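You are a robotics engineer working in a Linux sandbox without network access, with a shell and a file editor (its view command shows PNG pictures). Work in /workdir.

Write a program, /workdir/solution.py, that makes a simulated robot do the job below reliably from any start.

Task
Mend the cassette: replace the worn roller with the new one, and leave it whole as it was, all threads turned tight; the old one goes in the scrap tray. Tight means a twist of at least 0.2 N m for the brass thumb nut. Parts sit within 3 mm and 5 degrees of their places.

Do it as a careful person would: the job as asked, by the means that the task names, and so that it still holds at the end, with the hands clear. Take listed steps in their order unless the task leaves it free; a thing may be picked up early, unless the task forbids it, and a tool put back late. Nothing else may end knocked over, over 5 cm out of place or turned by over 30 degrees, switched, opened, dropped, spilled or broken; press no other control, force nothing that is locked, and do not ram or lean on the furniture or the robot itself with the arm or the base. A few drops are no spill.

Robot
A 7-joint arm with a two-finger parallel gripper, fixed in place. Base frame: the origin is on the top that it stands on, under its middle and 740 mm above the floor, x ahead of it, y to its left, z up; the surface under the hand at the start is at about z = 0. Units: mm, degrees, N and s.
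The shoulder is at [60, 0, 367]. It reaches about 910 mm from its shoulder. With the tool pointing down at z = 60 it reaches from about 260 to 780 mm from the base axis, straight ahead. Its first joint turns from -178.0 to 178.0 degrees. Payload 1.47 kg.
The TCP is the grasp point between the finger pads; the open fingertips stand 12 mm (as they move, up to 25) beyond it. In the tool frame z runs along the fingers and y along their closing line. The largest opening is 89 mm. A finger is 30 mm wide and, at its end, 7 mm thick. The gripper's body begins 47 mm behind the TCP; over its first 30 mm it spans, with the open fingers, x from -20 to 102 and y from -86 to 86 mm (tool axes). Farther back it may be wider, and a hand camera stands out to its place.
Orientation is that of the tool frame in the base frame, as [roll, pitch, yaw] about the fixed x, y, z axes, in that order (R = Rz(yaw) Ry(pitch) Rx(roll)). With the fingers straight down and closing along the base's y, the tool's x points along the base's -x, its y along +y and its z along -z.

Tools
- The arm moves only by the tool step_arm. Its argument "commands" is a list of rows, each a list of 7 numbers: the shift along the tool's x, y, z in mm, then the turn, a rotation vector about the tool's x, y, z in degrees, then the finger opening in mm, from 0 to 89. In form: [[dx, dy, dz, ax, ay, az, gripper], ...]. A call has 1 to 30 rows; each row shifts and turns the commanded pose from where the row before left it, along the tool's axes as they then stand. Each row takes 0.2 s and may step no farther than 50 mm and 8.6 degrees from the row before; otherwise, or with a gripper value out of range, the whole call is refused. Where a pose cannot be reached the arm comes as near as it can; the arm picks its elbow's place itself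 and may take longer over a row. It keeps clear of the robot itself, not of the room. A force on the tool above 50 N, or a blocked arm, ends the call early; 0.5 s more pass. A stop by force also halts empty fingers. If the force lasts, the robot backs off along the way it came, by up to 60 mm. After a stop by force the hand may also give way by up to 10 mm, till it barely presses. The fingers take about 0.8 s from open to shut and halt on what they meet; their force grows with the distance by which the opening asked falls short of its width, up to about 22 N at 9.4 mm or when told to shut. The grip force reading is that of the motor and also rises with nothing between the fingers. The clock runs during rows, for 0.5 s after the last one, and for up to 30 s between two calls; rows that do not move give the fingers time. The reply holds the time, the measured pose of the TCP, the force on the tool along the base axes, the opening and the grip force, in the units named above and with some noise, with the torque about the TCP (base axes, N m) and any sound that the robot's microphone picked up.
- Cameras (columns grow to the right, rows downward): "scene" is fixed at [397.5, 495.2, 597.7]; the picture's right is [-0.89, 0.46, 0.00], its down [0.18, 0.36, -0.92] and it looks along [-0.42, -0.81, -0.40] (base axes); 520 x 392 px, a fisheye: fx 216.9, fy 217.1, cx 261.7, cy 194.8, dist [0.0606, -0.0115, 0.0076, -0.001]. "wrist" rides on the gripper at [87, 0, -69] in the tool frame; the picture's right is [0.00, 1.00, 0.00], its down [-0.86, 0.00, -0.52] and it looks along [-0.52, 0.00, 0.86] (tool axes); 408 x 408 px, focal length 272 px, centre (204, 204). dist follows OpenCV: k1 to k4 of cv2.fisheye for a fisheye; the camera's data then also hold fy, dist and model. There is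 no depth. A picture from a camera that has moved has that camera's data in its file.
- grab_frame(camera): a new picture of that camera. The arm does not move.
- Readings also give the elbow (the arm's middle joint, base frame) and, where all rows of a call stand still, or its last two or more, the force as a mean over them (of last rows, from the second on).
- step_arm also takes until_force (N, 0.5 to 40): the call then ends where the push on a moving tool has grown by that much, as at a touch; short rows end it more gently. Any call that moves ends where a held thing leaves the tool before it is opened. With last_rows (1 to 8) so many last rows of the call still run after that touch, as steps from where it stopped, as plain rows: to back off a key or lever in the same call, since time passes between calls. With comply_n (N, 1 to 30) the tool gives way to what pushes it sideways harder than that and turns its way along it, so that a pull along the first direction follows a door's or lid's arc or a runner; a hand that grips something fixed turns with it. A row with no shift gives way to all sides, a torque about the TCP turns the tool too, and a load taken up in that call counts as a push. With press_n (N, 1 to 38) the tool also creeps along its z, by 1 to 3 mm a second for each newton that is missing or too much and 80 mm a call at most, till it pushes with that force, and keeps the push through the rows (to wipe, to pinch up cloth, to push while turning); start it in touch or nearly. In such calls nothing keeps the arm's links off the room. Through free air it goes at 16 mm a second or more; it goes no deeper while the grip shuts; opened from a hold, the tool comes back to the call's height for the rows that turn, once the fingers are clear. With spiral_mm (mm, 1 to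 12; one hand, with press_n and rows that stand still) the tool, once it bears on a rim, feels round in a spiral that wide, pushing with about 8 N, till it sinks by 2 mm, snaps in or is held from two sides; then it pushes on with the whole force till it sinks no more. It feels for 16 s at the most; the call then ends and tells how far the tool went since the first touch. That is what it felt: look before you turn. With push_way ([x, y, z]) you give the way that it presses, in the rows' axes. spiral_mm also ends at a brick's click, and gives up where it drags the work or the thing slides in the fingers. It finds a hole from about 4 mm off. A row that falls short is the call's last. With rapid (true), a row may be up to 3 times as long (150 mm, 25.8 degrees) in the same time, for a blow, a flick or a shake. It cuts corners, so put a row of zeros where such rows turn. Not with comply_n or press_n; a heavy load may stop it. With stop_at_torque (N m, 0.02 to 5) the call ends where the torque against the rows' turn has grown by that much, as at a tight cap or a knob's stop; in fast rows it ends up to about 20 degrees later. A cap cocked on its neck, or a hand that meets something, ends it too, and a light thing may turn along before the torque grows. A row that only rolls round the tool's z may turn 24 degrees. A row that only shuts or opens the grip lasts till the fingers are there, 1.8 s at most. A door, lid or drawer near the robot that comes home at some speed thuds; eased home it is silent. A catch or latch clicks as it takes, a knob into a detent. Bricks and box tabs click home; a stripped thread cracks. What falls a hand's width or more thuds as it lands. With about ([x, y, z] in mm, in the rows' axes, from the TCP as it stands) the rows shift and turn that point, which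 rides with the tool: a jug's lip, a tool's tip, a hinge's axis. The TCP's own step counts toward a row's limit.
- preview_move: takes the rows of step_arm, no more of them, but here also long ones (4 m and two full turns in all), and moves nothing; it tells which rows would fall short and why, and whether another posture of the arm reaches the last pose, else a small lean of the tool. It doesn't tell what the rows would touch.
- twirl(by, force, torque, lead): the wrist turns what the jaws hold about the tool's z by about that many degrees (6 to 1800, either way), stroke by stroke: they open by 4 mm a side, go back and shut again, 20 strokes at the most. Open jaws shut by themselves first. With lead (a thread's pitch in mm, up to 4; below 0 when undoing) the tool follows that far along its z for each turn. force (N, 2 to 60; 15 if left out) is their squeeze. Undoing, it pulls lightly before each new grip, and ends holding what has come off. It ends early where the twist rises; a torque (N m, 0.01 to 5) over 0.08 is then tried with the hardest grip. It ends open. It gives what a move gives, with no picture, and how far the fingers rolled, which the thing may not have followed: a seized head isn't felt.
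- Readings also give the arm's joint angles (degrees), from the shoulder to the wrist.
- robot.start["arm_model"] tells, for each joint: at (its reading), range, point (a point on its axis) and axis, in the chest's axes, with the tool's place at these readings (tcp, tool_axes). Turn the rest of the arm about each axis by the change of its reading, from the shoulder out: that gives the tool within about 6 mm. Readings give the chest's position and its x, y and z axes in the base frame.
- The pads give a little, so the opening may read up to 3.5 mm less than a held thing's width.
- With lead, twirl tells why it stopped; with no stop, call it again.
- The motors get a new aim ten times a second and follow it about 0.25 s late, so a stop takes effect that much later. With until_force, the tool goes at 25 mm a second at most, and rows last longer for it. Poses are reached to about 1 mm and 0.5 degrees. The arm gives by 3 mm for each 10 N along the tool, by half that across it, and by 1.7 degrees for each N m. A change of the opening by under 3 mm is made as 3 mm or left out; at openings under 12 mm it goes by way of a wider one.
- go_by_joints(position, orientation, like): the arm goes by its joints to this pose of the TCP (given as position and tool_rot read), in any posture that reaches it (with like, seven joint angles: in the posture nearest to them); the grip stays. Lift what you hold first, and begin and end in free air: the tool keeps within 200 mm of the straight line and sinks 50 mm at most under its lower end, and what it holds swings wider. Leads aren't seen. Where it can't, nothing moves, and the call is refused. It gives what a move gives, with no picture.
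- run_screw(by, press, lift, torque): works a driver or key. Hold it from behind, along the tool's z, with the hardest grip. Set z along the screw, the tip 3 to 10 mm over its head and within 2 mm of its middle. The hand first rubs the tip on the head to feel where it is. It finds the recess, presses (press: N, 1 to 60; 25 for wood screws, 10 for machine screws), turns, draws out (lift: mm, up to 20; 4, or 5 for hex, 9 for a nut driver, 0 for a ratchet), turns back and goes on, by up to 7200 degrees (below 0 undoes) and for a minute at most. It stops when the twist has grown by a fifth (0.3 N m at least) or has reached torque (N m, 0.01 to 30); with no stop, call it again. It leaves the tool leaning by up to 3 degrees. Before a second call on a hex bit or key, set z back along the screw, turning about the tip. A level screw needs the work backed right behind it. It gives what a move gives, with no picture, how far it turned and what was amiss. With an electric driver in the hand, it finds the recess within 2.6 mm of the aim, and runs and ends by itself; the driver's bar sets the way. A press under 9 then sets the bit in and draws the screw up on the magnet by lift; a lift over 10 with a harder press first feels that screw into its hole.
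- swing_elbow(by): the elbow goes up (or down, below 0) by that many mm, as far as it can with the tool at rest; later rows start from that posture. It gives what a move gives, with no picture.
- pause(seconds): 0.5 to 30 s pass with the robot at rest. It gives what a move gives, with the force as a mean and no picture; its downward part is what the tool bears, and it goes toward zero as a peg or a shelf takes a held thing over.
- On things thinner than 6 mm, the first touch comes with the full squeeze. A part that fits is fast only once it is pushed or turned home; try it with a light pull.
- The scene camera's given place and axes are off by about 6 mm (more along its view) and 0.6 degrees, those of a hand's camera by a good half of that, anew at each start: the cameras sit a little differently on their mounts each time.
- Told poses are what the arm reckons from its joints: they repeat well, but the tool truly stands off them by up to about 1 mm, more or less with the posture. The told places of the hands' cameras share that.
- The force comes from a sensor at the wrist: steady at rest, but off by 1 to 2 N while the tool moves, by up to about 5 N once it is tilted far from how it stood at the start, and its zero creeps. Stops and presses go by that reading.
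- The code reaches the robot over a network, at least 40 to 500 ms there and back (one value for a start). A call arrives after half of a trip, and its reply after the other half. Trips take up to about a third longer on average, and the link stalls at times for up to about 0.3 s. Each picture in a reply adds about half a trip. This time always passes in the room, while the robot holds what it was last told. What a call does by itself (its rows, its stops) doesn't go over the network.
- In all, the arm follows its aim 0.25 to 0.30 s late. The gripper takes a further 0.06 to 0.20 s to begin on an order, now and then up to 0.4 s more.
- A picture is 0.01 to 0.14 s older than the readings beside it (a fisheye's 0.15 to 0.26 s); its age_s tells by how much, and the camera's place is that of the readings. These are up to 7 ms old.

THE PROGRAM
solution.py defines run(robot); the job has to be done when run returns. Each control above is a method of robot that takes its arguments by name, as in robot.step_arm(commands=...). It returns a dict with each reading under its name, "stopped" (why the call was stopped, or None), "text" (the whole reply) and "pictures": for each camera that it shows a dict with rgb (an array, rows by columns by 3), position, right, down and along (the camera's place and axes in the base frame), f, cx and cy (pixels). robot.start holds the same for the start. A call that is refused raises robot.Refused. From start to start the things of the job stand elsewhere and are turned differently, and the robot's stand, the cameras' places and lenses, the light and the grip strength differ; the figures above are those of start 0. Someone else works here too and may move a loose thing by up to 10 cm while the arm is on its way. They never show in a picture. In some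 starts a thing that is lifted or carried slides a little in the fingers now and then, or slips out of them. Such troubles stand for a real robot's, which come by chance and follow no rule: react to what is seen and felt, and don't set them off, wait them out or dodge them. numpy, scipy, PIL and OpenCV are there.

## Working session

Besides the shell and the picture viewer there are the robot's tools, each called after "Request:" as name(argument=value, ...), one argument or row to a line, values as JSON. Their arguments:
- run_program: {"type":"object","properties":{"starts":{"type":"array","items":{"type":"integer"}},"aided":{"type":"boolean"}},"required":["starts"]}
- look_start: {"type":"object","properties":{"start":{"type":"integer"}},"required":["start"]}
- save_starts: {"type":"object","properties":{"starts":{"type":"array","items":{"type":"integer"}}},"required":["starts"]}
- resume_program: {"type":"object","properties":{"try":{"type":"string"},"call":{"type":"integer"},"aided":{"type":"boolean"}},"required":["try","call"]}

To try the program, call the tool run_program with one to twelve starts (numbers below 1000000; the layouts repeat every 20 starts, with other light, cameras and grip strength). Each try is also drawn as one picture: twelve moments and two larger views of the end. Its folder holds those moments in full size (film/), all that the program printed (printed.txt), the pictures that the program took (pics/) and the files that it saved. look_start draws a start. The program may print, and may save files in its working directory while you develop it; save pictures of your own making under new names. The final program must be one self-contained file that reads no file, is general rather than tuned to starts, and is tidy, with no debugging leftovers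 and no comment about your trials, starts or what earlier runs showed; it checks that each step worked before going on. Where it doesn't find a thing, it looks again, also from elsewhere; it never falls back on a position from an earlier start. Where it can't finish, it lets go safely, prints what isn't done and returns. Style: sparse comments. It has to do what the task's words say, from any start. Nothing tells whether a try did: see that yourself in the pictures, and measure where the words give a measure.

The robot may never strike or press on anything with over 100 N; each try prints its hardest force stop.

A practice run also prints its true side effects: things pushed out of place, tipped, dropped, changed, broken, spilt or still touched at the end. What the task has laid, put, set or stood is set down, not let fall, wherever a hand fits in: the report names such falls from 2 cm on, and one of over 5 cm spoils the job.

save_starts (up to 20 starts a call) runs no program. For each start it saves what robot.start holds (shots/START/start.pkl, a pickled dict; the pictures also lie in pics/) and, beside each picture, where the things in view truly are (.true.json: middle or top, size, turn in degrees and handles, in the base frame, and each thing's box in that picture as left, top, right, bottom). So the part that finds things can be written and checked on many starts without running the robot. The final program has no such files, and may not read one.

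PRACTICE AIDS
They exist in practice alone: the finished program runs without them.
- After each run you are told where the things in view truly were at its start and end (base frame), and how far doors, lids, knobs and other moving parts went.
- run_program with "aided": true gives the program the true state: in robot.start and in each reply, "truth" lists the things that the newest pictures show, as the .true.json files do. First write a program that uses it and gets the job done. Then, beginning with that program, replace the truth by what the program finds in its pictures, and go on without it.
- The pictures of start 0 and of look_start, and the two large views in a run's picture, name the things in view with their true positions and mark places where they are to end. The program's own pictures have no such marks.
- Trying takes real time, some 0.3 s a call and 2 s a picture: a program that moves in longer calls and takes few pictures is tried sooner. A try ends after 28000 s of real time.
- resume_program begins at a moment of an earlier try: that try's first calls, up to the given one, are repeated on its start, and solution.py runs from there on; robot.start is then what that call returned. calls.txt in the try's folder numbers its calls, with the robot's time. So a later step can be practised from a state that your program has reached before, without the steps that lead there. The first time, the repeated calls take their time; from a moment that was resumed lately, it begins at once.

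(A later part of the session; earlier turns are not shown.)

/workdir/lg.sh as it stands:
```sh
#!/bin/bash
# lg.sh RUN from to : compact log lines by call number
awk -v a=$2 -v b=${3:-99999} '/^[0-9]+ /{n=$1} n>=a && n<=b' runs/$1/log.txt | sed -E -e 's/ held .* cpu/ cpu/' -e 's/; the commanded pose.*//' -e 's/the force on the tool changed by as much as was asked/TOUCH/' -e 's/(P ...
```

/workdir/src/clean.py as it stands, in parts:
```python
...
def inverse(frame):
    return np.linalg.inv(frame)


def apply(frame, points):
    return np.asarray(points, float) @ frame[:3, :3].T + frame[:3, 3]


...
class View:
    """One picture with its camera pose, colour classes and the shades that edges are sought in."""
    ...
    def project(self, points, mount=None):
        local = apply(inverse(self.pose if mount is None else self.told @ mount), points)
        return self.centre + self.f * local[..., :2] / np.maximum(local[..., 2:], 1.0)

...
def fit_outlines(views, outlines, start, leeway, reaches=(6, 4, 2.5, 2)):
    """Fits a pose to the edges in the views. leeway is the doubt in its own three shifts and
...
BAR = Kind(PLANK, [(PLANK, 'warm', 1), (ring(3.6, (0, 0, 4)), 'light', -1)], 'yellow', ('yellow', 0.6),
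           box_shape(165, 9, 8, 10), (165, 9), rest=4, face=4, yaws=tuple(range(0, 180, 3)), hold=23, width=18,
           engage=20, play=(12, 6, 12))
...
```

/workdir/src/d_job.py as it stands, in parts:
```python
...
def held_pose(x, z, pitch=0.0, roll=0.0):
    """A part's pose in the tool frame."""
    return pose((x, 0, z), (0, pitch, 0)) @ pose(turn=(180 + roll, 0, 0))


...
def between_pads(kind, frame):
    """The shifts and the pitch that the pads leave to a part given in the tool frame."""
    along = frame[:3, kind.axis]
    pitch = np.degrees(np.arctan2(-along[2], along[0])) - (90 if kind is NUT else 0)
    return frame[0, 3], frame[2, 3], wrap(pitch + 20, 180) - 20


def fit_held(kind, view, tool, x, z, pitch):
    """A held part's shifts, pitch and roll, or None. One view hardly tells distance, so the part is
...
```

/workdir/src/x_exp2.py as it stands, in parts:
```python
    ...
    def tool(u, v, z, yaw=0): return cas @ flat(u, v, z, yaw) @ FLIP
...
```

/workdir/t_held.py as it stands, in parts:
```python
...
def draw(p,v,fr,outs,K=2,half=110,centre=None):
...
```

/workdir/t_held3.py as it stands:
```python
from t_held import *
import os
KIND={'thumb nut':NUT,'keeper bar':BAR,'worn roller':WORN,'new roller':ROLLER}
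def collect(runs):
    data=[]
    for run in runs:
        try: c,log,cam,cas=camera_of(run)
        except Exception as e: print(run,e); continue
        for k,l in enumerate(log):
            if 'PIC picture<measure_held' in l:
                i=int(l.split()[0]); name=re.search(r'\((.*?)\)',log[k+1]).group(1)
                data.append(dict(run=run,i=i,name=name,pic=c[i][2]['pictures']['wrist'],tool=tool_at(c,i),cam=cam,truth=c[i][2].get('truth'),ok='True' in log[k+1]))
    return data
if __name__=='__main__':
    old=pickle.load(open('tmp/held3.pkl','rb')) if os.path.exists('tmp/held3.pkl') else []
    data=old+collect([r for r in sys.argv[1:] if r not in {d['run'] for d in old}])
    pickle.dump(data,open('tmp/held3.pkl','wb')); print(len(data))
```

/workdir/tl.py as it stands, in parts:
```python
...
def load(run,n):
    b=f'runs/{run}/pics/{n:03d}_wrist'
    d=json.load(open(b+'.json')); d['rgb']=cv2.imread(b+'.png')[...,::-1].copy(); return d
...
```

```bash
cd /workdir && cat > ev.sh <<'EOF'
#!/bin/bash
# ev.sh RUN... : events of runs
for r in "$@"; do echo "== $r"; awk '/^[0-9]+ /{n=$1} /left the tool|INJECT |## (sight|search|drag|turn_over|room_to)|## (attempt|insert|screw_on|unscrew|lower|close_on|lift).*(False|RAISED)|SIGHT|Traceback/{print n": "$0}' runs/$r/log.txt | sed -E -e 's/ cpu .*//' -e 's/ F \[.*held thing left.*/ LEFT/' | cut -c1-${W:-150}; done
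EOF
chmod +x ev.sh; ./ev.sh 021_start5 021_start0 021_start12 021_start15
```

```text
== 021_start5
68:   ## room_to_lean (thumb nut) -> <[ 60.  560.    0.5] y120.0> held (-1.46,21.70,0.00,0.00)
96:   ## turn_over (thumb nut) -> True held (-0.81,21.70,0.00,0.00)
238:   ## insert (keeper bar) -> False held (4.11,15.52,-0.10,0.00)
244:   ## lower (keeper bar) -> False held (4.23,15.51,2.13,0.00)
251:   ## attempt (keeper bar) -> False held (3.71,15.53,2.13,0.00)
339:   ## insert (thumb nut) -> False held (-0.86,21.10,0.00,180.00)
339:   ## screw_on (thumb nut) -> False held (-0.86,21.10,0.00,180.00)
340:   ## room_to_lean (thumb nut) -> <[ 60.  560.    0.5] y120.0> held (-0.80,21.10,0.00,180.00)
368:   ## turn_over (thumb nut) -> True held (-1.06,21.10,0.00,180.00)
368:   ## attempt (thumb nut) -> False held (-1.06,21.10,0.00,180.00)
== 021_start0
71:   ## room_to_lean (thumb nut) -> <[456.  396.    0.6] y75.0> held (-1.04,21.70,0.00,0.00)
99:   ## turn_over (thumb nut) -> True held (-0.78,21.70,0.00,0.00)
277:   ## insert (keeper bar) -> False held (3.13,17.72,1.37,0.00)
284:   ## attempt (keeper bar) -> False held (2.98,17.72,1.37,0.00)
331:   ## insert (keeper bar) -> False held (0.89,17.25,1.37,0.00)
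338:   ## attempt (keeper bar) -> False held (0.19,17.26,1.37,0.00)
385:   ## insert (keeper bar) -> False held (1.69,17.50,1.97,0.00)
392:   ## attempt (keeper bar) -> False held (2.18,17.48,1.97,0.00)
439:   ## insert (keeper bar) -> False held (-3.92,22.44,4.75,0.00)
447:   ## attempt (keeper bar) -> False held (0.28,17.21,1.69,0.00)
494:   ## insert (keeper bar) -> False held (1.55,17.38,0.10,0.00)
501:   ## attempt (keeper bar) -> False held (1.61,17.38,0.10,0.00)
589:   ## insert (thumb nut) -> False held (0.04,20.80,0.20,180.00)
589:   ## screw_on (thumb nut) -> False held (0.04,20.80,0.20,180.00)
590:   ## room_to_lean (thumb nut) -> <[406.5 346.5   0.6] y105.0> held (0.14,20.80,0.20,180.00)
618:   ## turn_over (thumb nut) -> True held (-0.33,20.80,0.20,180.00)
618:   ## attempt (thumb nut) -> False held (-0.33,20.80,0.20,180.00)
== 021_start12
70:   ## room_to_lean (thumb nut) -> <[ 423.7 -210.     0.4] y60.0> held (-0.67,21.70,0.00,0.00)
98:   ## turn_over (thumb nut) -> True held (0.39,21.70,0.00,0.00)
221:   ## close_on (keeper bar) -> False held (0.45,14.70,-0.10,0.00)
250: 250 t528 go<travel<insert<seat 14 [248.3, 233.9, 109.7] [-179.8, 0.2, 89.7] LEFT
251:   ## insert (keeper bar) RAISED Dropped()
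253:   ## attempt (keeper bar) -> False held (0.78,22.59,0.20,0.00)
263:   ## sight (keeper bar) -> <[262.2 264.6  48.2] y20.2 X[0.91 0.33 0.25] Z[ 0.29 -0.06 -0.96]> held (0.78,22.59,0.20,0.00)
263: SIGHT 263 keeper bar truth [([75.0, 68.0, 47.0], 110, 164)] err [0.2, -0.4, 1.2]
273:   ## insert (keeper bar) -> False held (0.40,23.42,14.64,0.00)
280:   ## lower (keeper bar) -> False held (0.20,25.99,36.55,0.00)
285:   ## lower (keeper bar) -> False held (0.20,25.99,36.55,0.00)
290:   ## lower (keeper bar) -> False held (0.20,25.99,36.55,0.00)
290:   ## attempt (keeper bar) RAISED Failed('the keeper bar could not be put down')
295:   ## lower (keeper bar) -> False held (0.20,25.99,36.55,0.00)
300:   ## lower (keeper bar) -> False held (0.20,25.99,36.55,0.00)
305:   ## lower (keeper bar) -> False held (0.20,25.99,36.55,0.00)
== 021_start15
69:   ## room_to_lean (thumb nut) -> <[617.9  48.8   0.6] y-25.0> held (-1.54,21.70,0.00,0.00)
97:   ## turn_over (thumb nut) -> True held (-0.68,21.70,0.00,0.00)
238:   ## insert (keeper bar) -> False held (1.67,16.34,2.31,0.00)
245:   ## attempt (keeper bar) -> False held (2.82,16.30,2.31,0.00)
255:   ## close_on (keeper bar) -> False held (2.82,16.30,2.31,0.00)
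348:   ## insert (thumb nut) -> False held (-1.43,21.40,0.10,180.00)
348:   ## screw_on (thumb nut) -> False held (-1.43,21.40,0.10,180.00)
349:   ## room_to_lean (thumb nut) -> <[548.1  42.7   0.6] y-55.0> held (-1.33,21.40,0.10,180.00)
377:   ## turn_over (thumb nut) -> True held (-1.67,21.40,0.10,180.00)
377:   ## attempt (thumb nut) -> False held (-1.67,21.40,0.10,180.00)
```

```bash
cd /workdir && W=230 ./lg.sh 021_start5 222 251; grep -n "measure_held (keeper" runs/021_start5/log.txt | cut -c1-120
```

```text
222 t484 go<insert<seat 1 [311.2, 338.4, 101.7] [-179.9, -0.1, 90.0] F [-0.1, 0.0, -0.9] M 0.02 w 18.1 28.1 j [49, 17, 3, 139, -2, 23, -35] 
223 t490 feel<insert<seat 23 [311.3, 338.3, 77.3] [-179.9, -0.1, 90.0] F [0.0, 0.1, 0.8] M 0.04 w 18.1 28.0 j [49, 21, 3, 138, -2, 19, -34] stopped in row 22: TOUCH
  ## insert (keeper bar) -> True cpu 0.1
224 t492 grip<let_go<seat 1 [311.3, 338.3, 77.3] [-179.8, -0.1, 90.0] F [-0.06, 0.22, 0.71] M 0.03 w 28.9 0.0 j [49, 21, 3, 138, -2, 19, -34] 
225 t493 go<rise<let_go<seat 2 [311.2, 338.2, 122.3] [-179.9, -0.1, 90.0] F [-0.1, -0.2, -0.1] M 0.02 w 28.9 0.0 j [48, 13, 4, 139, -1, 27, -35] 
  ## attempt (keeper bar) -> True cpu 0.6
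226 t495 grip<look_from<find 1 [311.2, 338.3, 122.8] [-179.9, -0.1, 90.0] F [0.02, -0.01, 0.3] M 0.02 w 88.8 0.1 j [48, 13, 4, 139, -1, 27, -35] 
227 t496 go<travel<look_from<find 1 [310.9, 337.4, 160.2] [-179.9, -0.1, 90.0] F [-0.4, 0.1, 0.2] M 0.02 w 88.8 0.1 j [48, 7, 5, 139, 0, 33, -36] 
228 t498 go<travel<look_from<find 7 [48.1, 414.2, 160.7] [-180.0, 0.0, 89.9] F [0.1, -0.1, 0.0] M 0.02 w 88.8 0.0 j [68, 7, 23, 140, -5, 33, 5] 
229 PIC look_from<find
  ## spot (keeper bar) -> <[ 48.5 411.6   4.5] y90.2> cpu 0.4
230 t501 grip<close_on 1 [48.4, 414.5, 160.9] [-179.9, -0.1, 90.0] F [0.14, -0.14, 0.06] M 0.02 w 30.0 0.1 j [68, 7, 23, 140, -5, 33, 5] 
231 t502 go<travel<close_on 1 [48.8, 411.9, 122.6] [-179.9, -0.1, 90.0] F [-0.1, 0.2, 0.4] M 0.02 w 30.0 0.1 j [69, 13, 21, 141, -10, 26, 9] 
232 t506 feel<close_on 17 [48.6, 412.4, 39.2] [-179.9, -0.1, 90.0] F [0.0, -0.1, 0.3] M 0.02 w 30.0 0.1 j [78, 28, 10, 138, -19, 14, 16] 
233 t508 feel<close_on 6 [49.6, 411.0, 27.0] [-179.9, -0.1, 90.0] F [-0.2, -0.1, 0.4] M 0.02 w 30.0 0.0 j [79, 30, 8, 138, -20, 12, 16] 
234 t510 grip<close_on 1 [49.6, 411.0, 27.2] [-179.9, -0.1, 90.0] F [-0.01, -0.08, 0.5] M 0.03 w 18.1 27.6 j [79, 30, 8, 138, -20, 12, 16] 
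  ## close_on (keeper bar) -> True cpu 0.0
235 t512 go<rise<lift 4 [48.9, 410.7, 109.4] [-179.9, 0.0, 90.0] F [-0.4, 0.2, -0.8] M 0.02 w 18.1 27.7 j [71, 15, 18, 141, -11, 24, 9] 
  ## lift (keeper bar) -> True cpu 0.0
236 t514 go<travel<insert<seat 9 [248.0, 338.8, 108.8] [-179.8, -0.1, 90.0] F [0.0, 0.3, -0.6] M 0.02 w 18.1 28.3 j [47, 12, 12, 146, -6, 22, -24] 
237 PIC measure_held<insert<seat
  ## measure_held (keeper bar) -> True cpu 0.4
238 t516 go<rise<insert<seat 1 [247.5, 339.0, 108.9] [-179.9, -0.1, 90.0] F [-0.07, 0.28, -0.72] M 0.02 w 18.1 28.1 j [47, 11, 12, 146, -6, 22, -24] 
  ## insert (keeper bar) -> False cpu 0.4
239 PIC measure_held<park
  ## measure_held (keeper bar) -> True cpu 0.0
240 t520 go<travel<park 9 [49.8, 411.0, 109.0] [180.0, 2.2, 90.0] F [0.5, 0.0, -0.7] M 0.02 w 18.1 28.2 j [69, 16, 20, 139, -12, 28, 10] 
241 PIC measure_held<lower<park
  ## measure_held (keeper bar) -> True cpu 0.0
242 t524 feel<lower<park 15 [49.1, 411.5, 35.5] [180.0, 2.1, 90.1] F [0.1, 0.0, -0.5] M 0.02 w 18.1 28.1 j [77, 29, 11, 136, -19, 17, 16] 
243 t527 feel<lower<park 17 [49.0, 411.4, 27.4] [180.0, 1.9, 90.1] F [0.1, -0.4, 0.8] M 0.0 w 18.1 27.4 j [77, 31, 10, 136, -20, 15, 16] stopped in row 8: TOUCH
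244 t528 go<rise<lower<park 3 [48.5, 410.8, 101.8] [180.0, 2.2, 90.1] F [0.2, -0.1, -0.9] M 0.01 w 18.1 27.8 j [71, 17, 19, 139, -12, 26, 10] 
  ## lower (keeper bar) -> False cpu 0.1
  ## free_place (keeper bar) -> <[ -0.7 414.4   4.5] y90.1> cpu 0.0
245 PIC measure_held<park
  ## measure_held (keeper bar) -> True cpu 0.0
246 t530 go<travel<park 2 [-0.8, 410.4, 102.5] [180.0, 2.2, 90.0] F [0.1, -0.2, -0.9] M 0.02 w 18.1 27.7 j [76, 18, 20, 138, -13, 27, 18] 
247 PIC measure_held<lower<park
  ## measure_held (keeper bar) -> True cpu 0.0
248 t535 feel<lower<park 14 [-0.5, 411.1, 34.7] [-180.0, 2.1, 90.1] F [0.3, -0.1, -0.7] M 0.02 w 18.1 27.7 j [81, 30, 13, 135, -21, 17, 24] 
249 t537 feel<lower<park 17 [-0.9, 410.9, 25.8] [-180.0, 2.2, 90.1] F [-0.3, 0.2, 1.0] M 0.02 w 18.1 27.5 j [82, 32, 12, 135, -22, 16, 24] stopped in row 9: TOUCH
250 t539 grip<let_go<lower<park 1 [-0.8, 410.8, 25.7] [-180.0, 2.2, 90.1] F [-0.08, -0.12, 0.44] M 0.02 w 28.4 0.0 j [82, 32, 12, 135, -22, 16, 24] 
251 t540 go<rise<let_go<lower<park 3 [-0.6, 409.9, 123.0] [180.0, 2.1, 90.1] F [0.2, -0.1, 0.5] M 0.01 w 28.4 0.0 j [73, 14, 23, 138, -11, 30, 16] 
  ## lower (keeper bar) -> True cpu 0.0
  ## attempt (keeper bar) -> False cpu 1.0
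169:  ## measure_held (keeper bar) -> True held (0.25,22.90,0.30,0.00) cpu 0.0
172:  ## measure_held (keeper bar) -> True held (-0.15,22.90,0.30,0.00) cpu 0.0
189:  ## measure_held (keeper bar) -> True held (-0.26,23.30,0.10,0.00) cpu 0.0
192:  ## measure_held (keeper bar) -> True held (-0.23,23.30,0.10,0.00) cpu 0.0
271:  ## measure_held (keeper bar) -> True held (-0.55,22.90,-0.10,0.00) cpu 0.0
276:  ## measure_held (keeper bar) -> True held (0.59,22.90,-0.10,0.00) cpu 0.0
298:  ## measure_held (keeper bar) -> True held (4.11,15.52,-0.10,0.00) cpu 0.4
302:  ## measure_held (keeper bar) -> True held (3.94,15.52,2.13,0.00) cpu 0.0
305:  ## measure_held (keeper bar) -> True held (4.23,15.51,2.13,0.00) cpu 0.0
312:  ## measure_held (keeper bar) -> True held (4.45,15.50,2.13,0.00) cpu 0.0
315:  ## measure_held (keeper bar) -> True held (3.71,15.53,2.13,0.00) cpu 0.0
336:  ## measure_held (keeper bar) -> True held (1.55,22.59,0.10,0.00) cpu 0.0
```

```bash
cd /workdir && W=200 ./lg.sh 021_start12 213 292; grep "PIC" runs/021_start12/log.txt | awk '$1>262 && $1<292' | cut -c1-260
```

```text
213 t457 untwist<travel<look_from<find 0 [329.8, 130.3, 160.6] [-179.9, -0.2, -0.3] F [-0.1, 0.2, 0.2] M 0.01 w 88.8 0.2 j [22, -13, 3, 163, 1, 30, 24] 
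214 t461 go<travel<look_from<find 13 [89.7, 414.4, 160.2] [179.9, 0.3, 90.2] F [-0.2, 0.0, 0.0] M 0.01 w 88.8 0.0 j [56, 8, 29, 139, -7, 33, 1] 
215 PIC look_from<find
  ## spot (keeper bar) -> <[ 90.7 414.8   4.4] y89.6> cpu 0.4
216 t463 grip<close_on 1 [90.1, 414.0, 160.2] [179.9, 0.2, 90.1] F [-0.17, -0.07, 0.01] M 0.01 w 29.5 0.0 j [56, 8, 29, 139, -7, 33, 1] 
217 t464 go<travel<close_on 1 [90.5, 413.8, 122.2] [179.9, 0.2, 89.7] F [-0.1, 0.1, 0.2] M 0.0 w 29.5 0.1 j [58, 14, 26, 140, -14, 27, 6] 
218 t468 feel<close_on 17 [90.6, 414.6, 38.7] [179.9, 0.1, 89.6] F [-0.3, 0.4, -0.1] M 0.01 w 29.5 0.1 j [66, 29, 14, 137, -27, 16, 16] 
219 t470 feel<close_on 6 [90.5, 414.1, 32.9] [179.9, 0.1, 89.6] F [-0.2, 0.4, 0.5] M 0.0 w 29.5 0.0 j [67, 30, 13, 136, -28, 15, 17] stopped in row 5: TOUCH
220 t471 go<close_on 1 [90.4, 413.9, 34.0] [179.9, 0.2, 89.6] F [-0.2, 0.0, 0.1] M 0.01 w 29.5 0.0 j [67, 30, 14, 136, -28, 15, 17] 
221 t473 go<rise<close_on 3 [90.9, 414.0, 122.6] [-179.9, -0.2, 89.6] F [-0.2, 0.4, 0.1] M 0.0 w 29.5 0.1 j [56, 14, 27, 140, -14, 27, 6] 
  ## close_on (keeper bar) -> False cpu 0.0
222 t474 grip<look_from<find 1 [90.7, 413.8, 122.6] [-179.9, -0.2, 89.6] F [-0.14, 0.32, -0.11] M 0.0 w 88.8 0.2 j [56, 14, 27, 140, -14, 27, 6] 
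223 t475 go<travel<look_from<find 1 [90.6, 414.2, 160.5] [180.0, -0.2, 89.6] F [-0.2, -0.2, -0.1] M 0.01 w 88.8 0.1 j [54, 7, 31, 140, -7, 33, 1] 
224 PIC look_from<find
  ## spot (keeper bar) -> <[ 70.9 469.7   4.4] y90.2> cpu 0.4
225 t478 untwist<travel<look_from<find 0 [90.3, 414.1, 160.8] [-179.8, -0.1, 89.6] F [-0.1, 0.1, 0.0] M 0.0 w 88.8 0.0 j [79, 6, 6, 140, -1, 33, -3] 
226 t479 go<travel<look_from<find 2 [71.3, 469.9, 159.9] [179.7, -0.2, 90.1] F [-0.1, 0.2, 0.0] M 0.0 w 88.8 0.0 j [85, 15, 3, 128, -2, 36, 0] 
227 PIC look_from<find
  ## spot (keeper bar) -> <[ 70.7 469.8   4.4] y90.2> cpu 0.4
228 t481 grip<close_on 1 [71.4, 469.6, 160.1] [179.7, -0.3, 90.1] F [-0.08, 0.26, 0.17] M 0.0 w 23.2 0.2 j [85, 15, 3, 128, -2, 36, 0] 
229 t483 go<travel<close_on 1 [70.8, 469.4, 122.6] [179.7, -0.3, 90.1] F [0.0, 0.1, 0.2] M 0.01 w 23.2 0.1 j [85, 20, 3, 129, -2, 30, 0] 
230 t487 feel<close_on 17 [70.7, 469.9, 39.1] [-179.8, 0.0, 90.1] F [0.0, 0.2, 0.2] M 0.01 w 23.2 0.1 j [85, 33, 3, 126, -4, 19, 1] 
231 t489 feel<close_on 6 [70.4, 469.6, 27.6] [-179.8, 0.0, 90.1] F [-0.1, 0.1, 0.0] M 0.02 w 23.2 0.0 j [85, 35, 2, 126, -4, 18, 1] 
232 t490 grip<close_on 1 [70.4, 469.6, 27.7] [-179.8, 0.0, 90.1] F [-0.1, 0.04, 0.15] M 0.06 w 18.1 20.4 j [85, 35, 2, 126, -4, 18, 1] 
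  ## close_on (keeper bar) -> True cpu 0.0
233 t492 go<rise<lift 4 [70.4, 469.8, 110.0] [-179.9, 0.2, 90.1] F [-0.2, -0.2, -1.2] M 0.01 w 18.1 20.8 j [83, 22, 5, 128, -3, 29, 1] 
  ## lift (keeper bar) -> True cpu 0.0
234 t496 go<travel<insert<seat 17 [361.6, 190.1, 109.9] [-180.0, 0.2, 90.1] F [0.1, 0.2, -1.4] M 0.01 w 18.1 20.5 j [42, 7, -9, 152, 3, 20, -60] 
235 PIC measure_held<insert<seat
  ## measure_held (keeper bar) -> True cpu 0.0
236 t497 go<insert<seat 1 [362.2, 189.1, 102.4] [-180.0, 0.2, 90.1] F [-0.2, 0.1, -1.3] M 0.01 w 18.1 20.9 j [47, 9, -14, 152, 6, 19, -62] 
237 t502 feel<insert<seat 23 [362.2, 189.5, 77.6] [-180.0, 0.1, 90.1] F [0.1, 0.2, 0.1] M 0.02 w 18.1 20.6 j [45, 14, -10, 151, 10, 14, -65] stopped in row 23: TOUCH
  ## insert (keeper bar) -> True cpu 0.0
238 t504 grip<let_go<seat 1 [362.1, 189.5, 77.5] [-180.0, 0.1, 90.1] F [-0.06, 0.3, 0.18] M 0.01 w 28.8 0.0 j [45, 14, -10, 151, 10, 14, -65] 
239 t505 go<rise<let_go<seat 2 [362.1, 189.6, 122.4] [-180.0, 0.1, 90.1] F [-0.1, 0.2, 0.0] M 0.01 w 28.8 0.1 j [47, 4, -14, 152, 2, 22, -60] 
  ## attempt (keeper bar) -> True cpu 1.5
240 t507 grip<look_from<find 1 [362.2, 189.7, 122.1] [-180.0, 0.1, 90.1] F [-0.13, 0.04, 0.1] M 0.0 w 88.8 0.0 j [47, 5, -14, 152, 3, 23, -60] 
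241 t508 go<travel<look_from<find 1 [361.9, 189.6, 160.3] [179.9, 0.1, 90.1] F [-0.2, 0.1, 0.2] M 0.0 w 88.8 0.0 j [47, -2, -15, 151, -1, 30, -56] 
242 t511 go<travel<look_from<find 10 [41.4, 409.8, 160.3] [180.0, 0.2, 90.1] F [-0.1, -0.1, 0.0] M 0.01 w 88.8 0.0 j [72, 6, 19, 140, -4, 33, 5] 
243 PIC look_from<find
  ## spot (keeper bar) -> <[ 40.9 409.7   4.4] y89.7> cpu 0.5
244 t515 grip<close_on 1 [41.3, 409.9, 160.2] [180.0, 0.2, 90.1] F [-0.11, 0.11, -0.1] M 0.01 w 30.0 0.0 j [72, 6, 19, 140, -4, 33, 5] 
245 t516 go<travel<close_on 1 [41.0, 410.1, 122.1] [-180.0, 0.2, 89.6] F [0.3, 0.1, 0.1] M 0.01 w 30.0 0.0 j [76, 12, 15, 141, -7, 26, 8] 
246 t520 feel<close_on 17 [39.9, 410.0, 39.1] [180.0, 0.1, 89.7] F [-0.2, 0.1, -0.3] M 0.01 w 30.4 0.0 j [81, 28, 8, 138, -16, 13, 15] 
247 t522 feel<close_on 6 [41.4, 409.0, 26.9] [180.0, 0.2, 89.7] F [-0.2, 0.1, 0.0] M 0.01 w 30.0 0.1 j [82, 30, 7, 138, -17, 12, 15] 
248 t523 grip<close_on 1 [41.4, 409.0, 27.0] [180.0, 0.2, 89.7] F [-0.36, 0.23, 0.28] M 0.02 w 18.1 21.0 j [82, 30, 7, 138, -17, 12, 15] 
  ## close_on (keeper bar) -> True cpu 0.0
249 t525 go<rise<lift 4 [40.6, 408.7, 109.1] [180.0, 0.2, 89.7] F [0.0, -0.1, -1.3] M 0.0 w 18.1 21.0 j [76, 15, 15, 141, -9, 24, 10] 
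  ## lift (keeper bar) -> True cpu 0.0
250 t528 go<travel<insert<seat 14 [248.3, 233.9, 109.7] [-179.8, 0.2, 89.7] F [-0.3, 0.2, 0.2] M 0.01 w 0.0 15.2 j [48, 0, 2, 163, 0, 17, -38] stopped in row 12: the held thing left the tool
251 t529 go<travel<insert<seat 3 [248.4, 233.9, 109.7] [-179.8, 0.2, 89.8] F [-0.26, 0.19, -0.07] M 0.01 w 0.0 15.4 j [48, 0, 2, 163, 0, 17, -38] 
  ## insert (keeper bar) RAISED Dropped()
252 t531 grip<let_go 1 [248.4, 233.9, 109.7] [-179.8, 0.2, 89.8] F [-0.28, 0.2, -0.06] M 0.01 w 28.8 0.2 j [48, 0, 2, 163, 0, 17, -38] 
253 t532 go<rise<let_go 1 [248.3, 233.8, 122.1] [-179.8, 0.2, 89.8] F [-0.2, 0.3, 0.2] M 0.0 w 28.8 0.0 j [48, -3, 3, 163, 0, 20, -39] 
  ## attempt (keeper bar) -> False cpu 0.6
254 t533 grip<look_around<find 1 [248.5, 233.8, 122.0] [-179.8, 0.2, 89.8] F [-0.23, 0.21, 0.0] M 0.01 w 88.8 0.0 j [48, -3, 2, 163, 0, 20, -39] 
255 t534 go<travel<look_around<find 2 [248.2, 234.2, 200.6] [179.9, -0.1, 90.3] F [-0.2, 0.1, -0.3] M 0.0 w 88.8 0.1 j [48, -21, 3, 160, 1, 40, -40] 
  ## sight (keeper bar) -> <[262.2 264.6  48.2] y20.2 X[0.91 0.33 0.25] Z[ 0.29 -0.06 -0.96]> cpu 0.4
SIGHT 263 keeper bar truth [([75.0, 68.0, 47.0], 110, 164)] err [0.2, -0.4, 1.2]
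264 t545 grip<close_on 1 [248.6, 234.5, 200.3] [-179.9, 0.0, -91.3] F [-0.2, 0.28, 0.0] M 0.01 w 30.4 0.0 j [17, -25, 36, 160, 22, 42, 126] 
265 t546 raise_elbow<untwist<travel<close_on 0 [248.6, 234.6, 200.3] [-179.9, 0.0, -91.3] F [-0.4, 0.1, -0.1] M 0.01 w 30.4 0.1 j [29, -22, 23, 160, 13, 40, 132] 
266 t547 untwist<travel<close_on 0 [248.4, 234.7, 200.4] [-179.9, 0.0, -91.3] F [-0.3, 0.1, 0.2] M 0.0 w 30.4 0.1 j [48, -20, 3, 160, 1, 40, 141] 
267 t551 go<travel<close_on 15 [262.1, 264.9, 199.8] [179.9, 0.0, 20.4] F [-0.2, 0.3, -0.1] M 0.0 w 30.4 0.0 j [65, -14, -12, 154, -5, 39, 36] 
268 t552 go<travel<close_on 2 [262.7, 264.6, 122.6] [179.8, 0.1, 20.3] F [-0.1, 0.1, 0.1] M 0.01 w 30.4 0.0 j [65, 1, -12, 156, 0, 22, 32] 
269 t555 feel<close_on 8 [262.3, 264.0, 83.2] [179.9, 0.0, 20.3] F [-0.3, 0.3, -0.1] M 0.01 w 30.4 0.1 j [63, 10, -9, 156, 7, 13, 27] 
270 t557 feel<close_on 7 [262.0, 264.1, 71.5] [179.9, -0.1, 19.8] F [-0.1, 0.1, -0.1] M 0.01 w 30.4 0.1 j [65, 13, -10, 156, 11, 11, 24] 
271 t558 grip<close_on 1 [261.9, 264.2, 71.6] [179.9, -0.1, 19.8] F [-0.42, 0.54, 0.19] M 0.04 w 18.3 20.8 j [65, 13, -10, 156, 11, 11, 24] 
  ## close_on (keeper bar) -> True cpu 0.0
272 t561 feel<lift 9 [262.3, 264.5, 96.0] [179.9, -0.1, 19.7] F [-0.1, 0.1, -1.3] M 0.0 w 18.3 21.3 j [68, 7, -13, 156, 6, 16, 28] 
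273 t562 go<rise<lift 3 [262.2, 263.5, 152.3] [179.9, -0.2, 19.8] F [-0.2, 0.2, -2.0] M 0.02 w 18.1 20.7 j [67, -5, -15, 157, -3, 28, 35] 
  ## lift (keeper bar) -> True cpu 0.0
  ## insert (keeper bar) -> False cpu 0.0
274 PIC measure_held<park
  ## measure_held (keeper bar) -> True cpu 0.0
275 t564 go<travel<park 1 [262.2, 263.7, 174.7] [-179.9, 0.0, 19.7] F [0.0, 0.0, -1.8] M 0.03 w 18.1 20.7 j [66, -10, -15, 156, -4, 33, 36] 
276 t567 go<travel<park 11 [40.2, 419.2, 174.8] [-179.7, 15.0, 89.7] F [-0.4, 0.3, -1.4] M 0.02 w 18.1 21.4 j [89, 14, 3, 123, 0, 56, 2] 
277 PIC measure_held<lower<park
  ## measure_held (keeper bar) -> True cpu 0.1
278 t571 feel<lower<park 14 [40.2, 419.1, 105.0] [-179.7, 14.9, 90.1] F [-0.3, 0.2, -1.2] M 0.02 w 18.1 20.7 j [88, 23, 3, 125, 0, 46, 2] 
279 t575 feel<lower<park 17 [40.1, 419.6, 79.9] [-179.7, 15.0, 90.1] F [-0.3, 0.2, -0.8] M 0.02 w 18.1 20.6 j [88, 27, 3, 124, -1, 43, 3] 
280 t577 go<rise<lower<park 4 [40.4, 419.5, 172.4] [-179.7, 14.9, 90.1] F [-0.2, 0.3, -1.3] M 0.01 w 18.1 21.2 j [87, 14, 5, 123, 0, 56, 2] 
  ## lower (keeper bar) -> False cpu 0.1
  ## free_place (keeper bar) -> <[ 89.9 420.1   4.4] y90.0> cpu 0.0
  ## measure_held (keeper bar) -> False cpu 0.0
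281 t578 go<travel<park 3 [90.1, 426.3, 172.0] [-179.7, 14.9, 90.1] F [-0.4, 0.2, -1.3] M 0.02 w 18.1 20.9 j [83, 16, 3, 122, -1, 56, -2] 
  ## measure_held (keeper bar) -> False cpu 0.0
282 t581 feel<lower<park 11 [90.6, 426.9, 118.3] [-179.7, 14.9, 90.1] F [-0.1, 0.4, -1.2] M 0.02 w 18.1 20.6 j [85, 22, 1, 123, -1, 48, -2] 
283 t588 feel<lower<park 30 [89.8, 427.9, 75.5] [-179.7, 15.0, 90.1] F [-0.2, 0.2, -0.9] M 0.02 w 18.1 21.0 j [84, 29, 1, 122, -2, 43, -2] 
284 t590 feel<lower<park 6 [89.8, 427.7, 67.2] [-179.7, 15.0, 90.1] F [-0.4, 0.3, -0.8] M 0.03 w 18.1 21.3 j [84, 30, 1, 122, -2, 42, -2] 
285 t592 go<rise<lower<park 5 [90.2, 426.8, 172.4] [-179.7, 14.9, 90.1] F [-0.5, 0.4, -1.3] M 0.03 w 18.1 21.1 j [83, 16, 3, 122, -1, 56, -2] 
  ## lower (keeper bar) -> False cpu 0.0
  ## free_place (keeper bar) -> <[140.  580.    4.4] y90.0> cpu 0.0
  ## measure_held (keeper bar) -> False cpu 0.0
286 t594 go<travel<park 7 [140.2, 587.3, 172.2] [179.8, 14.8, 89.9] F [-0.4, 0.4, -1.3] M 0.02 w 18.1 20.9 j [82, 45, 0, 74, -2, 74, -5] 
  ## measure_held (keeper bar) -> False cpu 0.0
287 t597 feel<lower<park 11 [140.4, 586.2, 117.9] [179.8, 14.9, 89.9] F [-0.1, 0.4, -1.4] M 0.01 w 18.1 21.1 j [82, 50, 1, 76, -3, 68, -5] 
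288 t604 feel<lower<park 30 [140.5, 587.1, 74.2] [179.8, 14.8, 89.9] F [-0.2, 0.5, -1.0] M 0.02 w 18.1 21.9 j [82, 54, 1, 75, -3, 64, -5] 
289 t605 feel<lower<park 5 [140.0, 587.0, 67.3] [179.8, 14.9, 89.9] F [-0.2, 0.4, -0.7] M 0.01 w 18.1 20.4 j [82, 55, 1, 75, -3, 64, -5] 
290 t607 go<rise<lower<park 5 [140.1, 586.2, 172.3] [179.8, 14.9, 89.9] F [-0.2, 0.3, -1.5] M 0.01 w 18.1 21.2 j [82, 45, 0, 74, -2, 74, -6] 
  ## lower (keeper bar) -> False cpu 0.0
  ## attempt (keeper bar) RAISED Failed('the keeper bar could not be put down')
  ## measure_held (keeper bar) -> False cpu 0.0
291 t608 go<travel<park<withdraw 1 [140.2, 586.5, 172.0] [179.8, 14.8, 89.9] F [-0.2, 0.3, -1.4] M 0.02 w 18.1 21.3 j [82, 45, 0, 74, -2, 74, -6] 
  ## measure_held (keeper bar) -> False cpu 0.0
292 t611 feel<lower<park<withdraw 11 [140.4, 587.1, 118.3] [179.8, 14.8, 89.9] F [-0.3, 0.3, -1.2] M 0.03 w 18.1 20.9 j [82, 50, 0, 75, -2, 68, -5] 
263 PIC picture<pictures_around<look_around<find<pick_up 
274 PIC picture<measure_held<park [('keeper', [263.0, 264.0, 127.0], -160.0, 156), ('keeper', [362.0, 190.0, 54.0], -90.0, 0), ('brass ', [430.0, -201.0, 6.0], 15.0, 180), ('brass ', [145.0, 371.0, 6.0], -28.0, 0), ('worn r', [308.0, 488.0, 31.0], -90.0, 4)]
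277 PIC picture<measure_held<lower<park [('keeper', [40.0, 413.0, 149.0], -91.0, 158), ('keeper', [362.0, 190.0, 54.0], -90.0, 0), ('brass ', [430.0, -201.0, 6.0], 15.0, 180), ('brass ', [145.0, 371.0, 6.0], -28.0, 0), ('worn r', [308.0, 488.0, 31.0], -90.0, 4
```

```bash
cd /workdir && python3 t_held3.py 021_start5 021_start0 021_start12 021_start15 && cat > t_h8.py <<'EOF'
from t_held3 import *
data=pickle.load(open('tmp/held3.pkl','rb'))
sel=[d for d in data if (d['run'],d['i']) in [('021_start5',237),('021_start5',239),('021_start5',241),('021_start5',221)]]
sel+=[d for d in data if d['run']=='021_start0' and d['name']=='keeper bar' and 225<d['i']<300][:3]+[d for d in data if d['run']=='021_start15' and d['name']=='keeper bar' and 225<d['i']<240][:1]
ims=[]
for d in sel:
    view=View(d['pic'],d['cam'],np.zeros_like(d['cam'].fingers)); tool=d['tool']
    T=[apply(inverse(tool),t['centre']) for t in d['truth'] or [] if t['name'].startswith('keeper') and np.linalg.norm(np.array(t['centre'])-tool[:3,3])<40]
    frame,met=fit_outlines([view],BAR.outlines,tool@held_pose(0,23,0),(3,1,0,0,3,1),(9,6,4,2.5,2))
    print(d['run'],d['i'],T,np.array(between_pads(BAR,inverse(tool)@frame)),met,fit_held(BAR,view,tool,0,23,0))
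    ims.append(draw(d['pic'],view,frame,BAR.outlines,K=3,half=50,centre=view.project(apply(tool,(0,0,19)))))
while len(ims)%4: ims.append(ims[0]*0)
cv2.imwrite('tmp/m.png',np.vstack([np.hstack(ims[i:i+4]) for i in range(0,len(ims),4)]))
EOF
python3 t_h8.py
```

```text
480
021_start5 221 [array([ 1.46,  0.44, 23.3 ])] [ 0.5  23.    0.76] [0.93 1.  ] (np.float64(0.5016685119829276), np.float64(23.000000000000014), 0, 0.0)
021_start5 237 [array([ 3.17,  0.06, 16.81])] [-3.23 23.    7.1 ] [0.64 0.62] (np.float64(4.07710879920694), np.float64(15.564933561258513), 0, 0.0)
021_start5 239 [array([ 3.97,  0.53, 16.91])] [-3.44 23.    7.17] [0.71 0.56] (np.float64(3.956281080281883), np.float64(15.52698565361672), 0, 0.0)
021_start5 241 [array([ 3.69, -0.8 , 17.87])] [-3.09 23.    5.84] [0.71 0.69] (np.float64(3.7846157901374795), np.float64(15.952257100495089), 0, 0.0)
021_start0 241 [array([ 1.69,  1.  , 18.8 ])] [-2.01 23.    4.71] [0.64 0.81] (np.float64(-2.0100294604783357), np.float64(23.0), np.float64(4.707247551205626), 0.0)
021_start0 245 [array([ 2.09, -0.06, 18.69])] [-1.85 23.    5.26] [0.84 0.75] (np.float64(-1.8456278275764362), np.float64(23.0), np.float64(5.257261572801923), 0.0)
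021_start0 249 [array([ 2.28, -0.35, 19.17])] [-1.97 23.    5.12] [0.79 0.75] (np.float64(-1.9660843328083502), np.float64(22.999999999999986), np.float64(5.124446557165442), 0.0)
021_start15 237 [array([ 1.13, -0.1 , 17.2 ])] [-4.68 23.    6.47] [0.6  0.59] (np.float64(1.6576288225368785), np.float64(16.359897718297773), np.float64(2.3248426910038233), 0.0)
```

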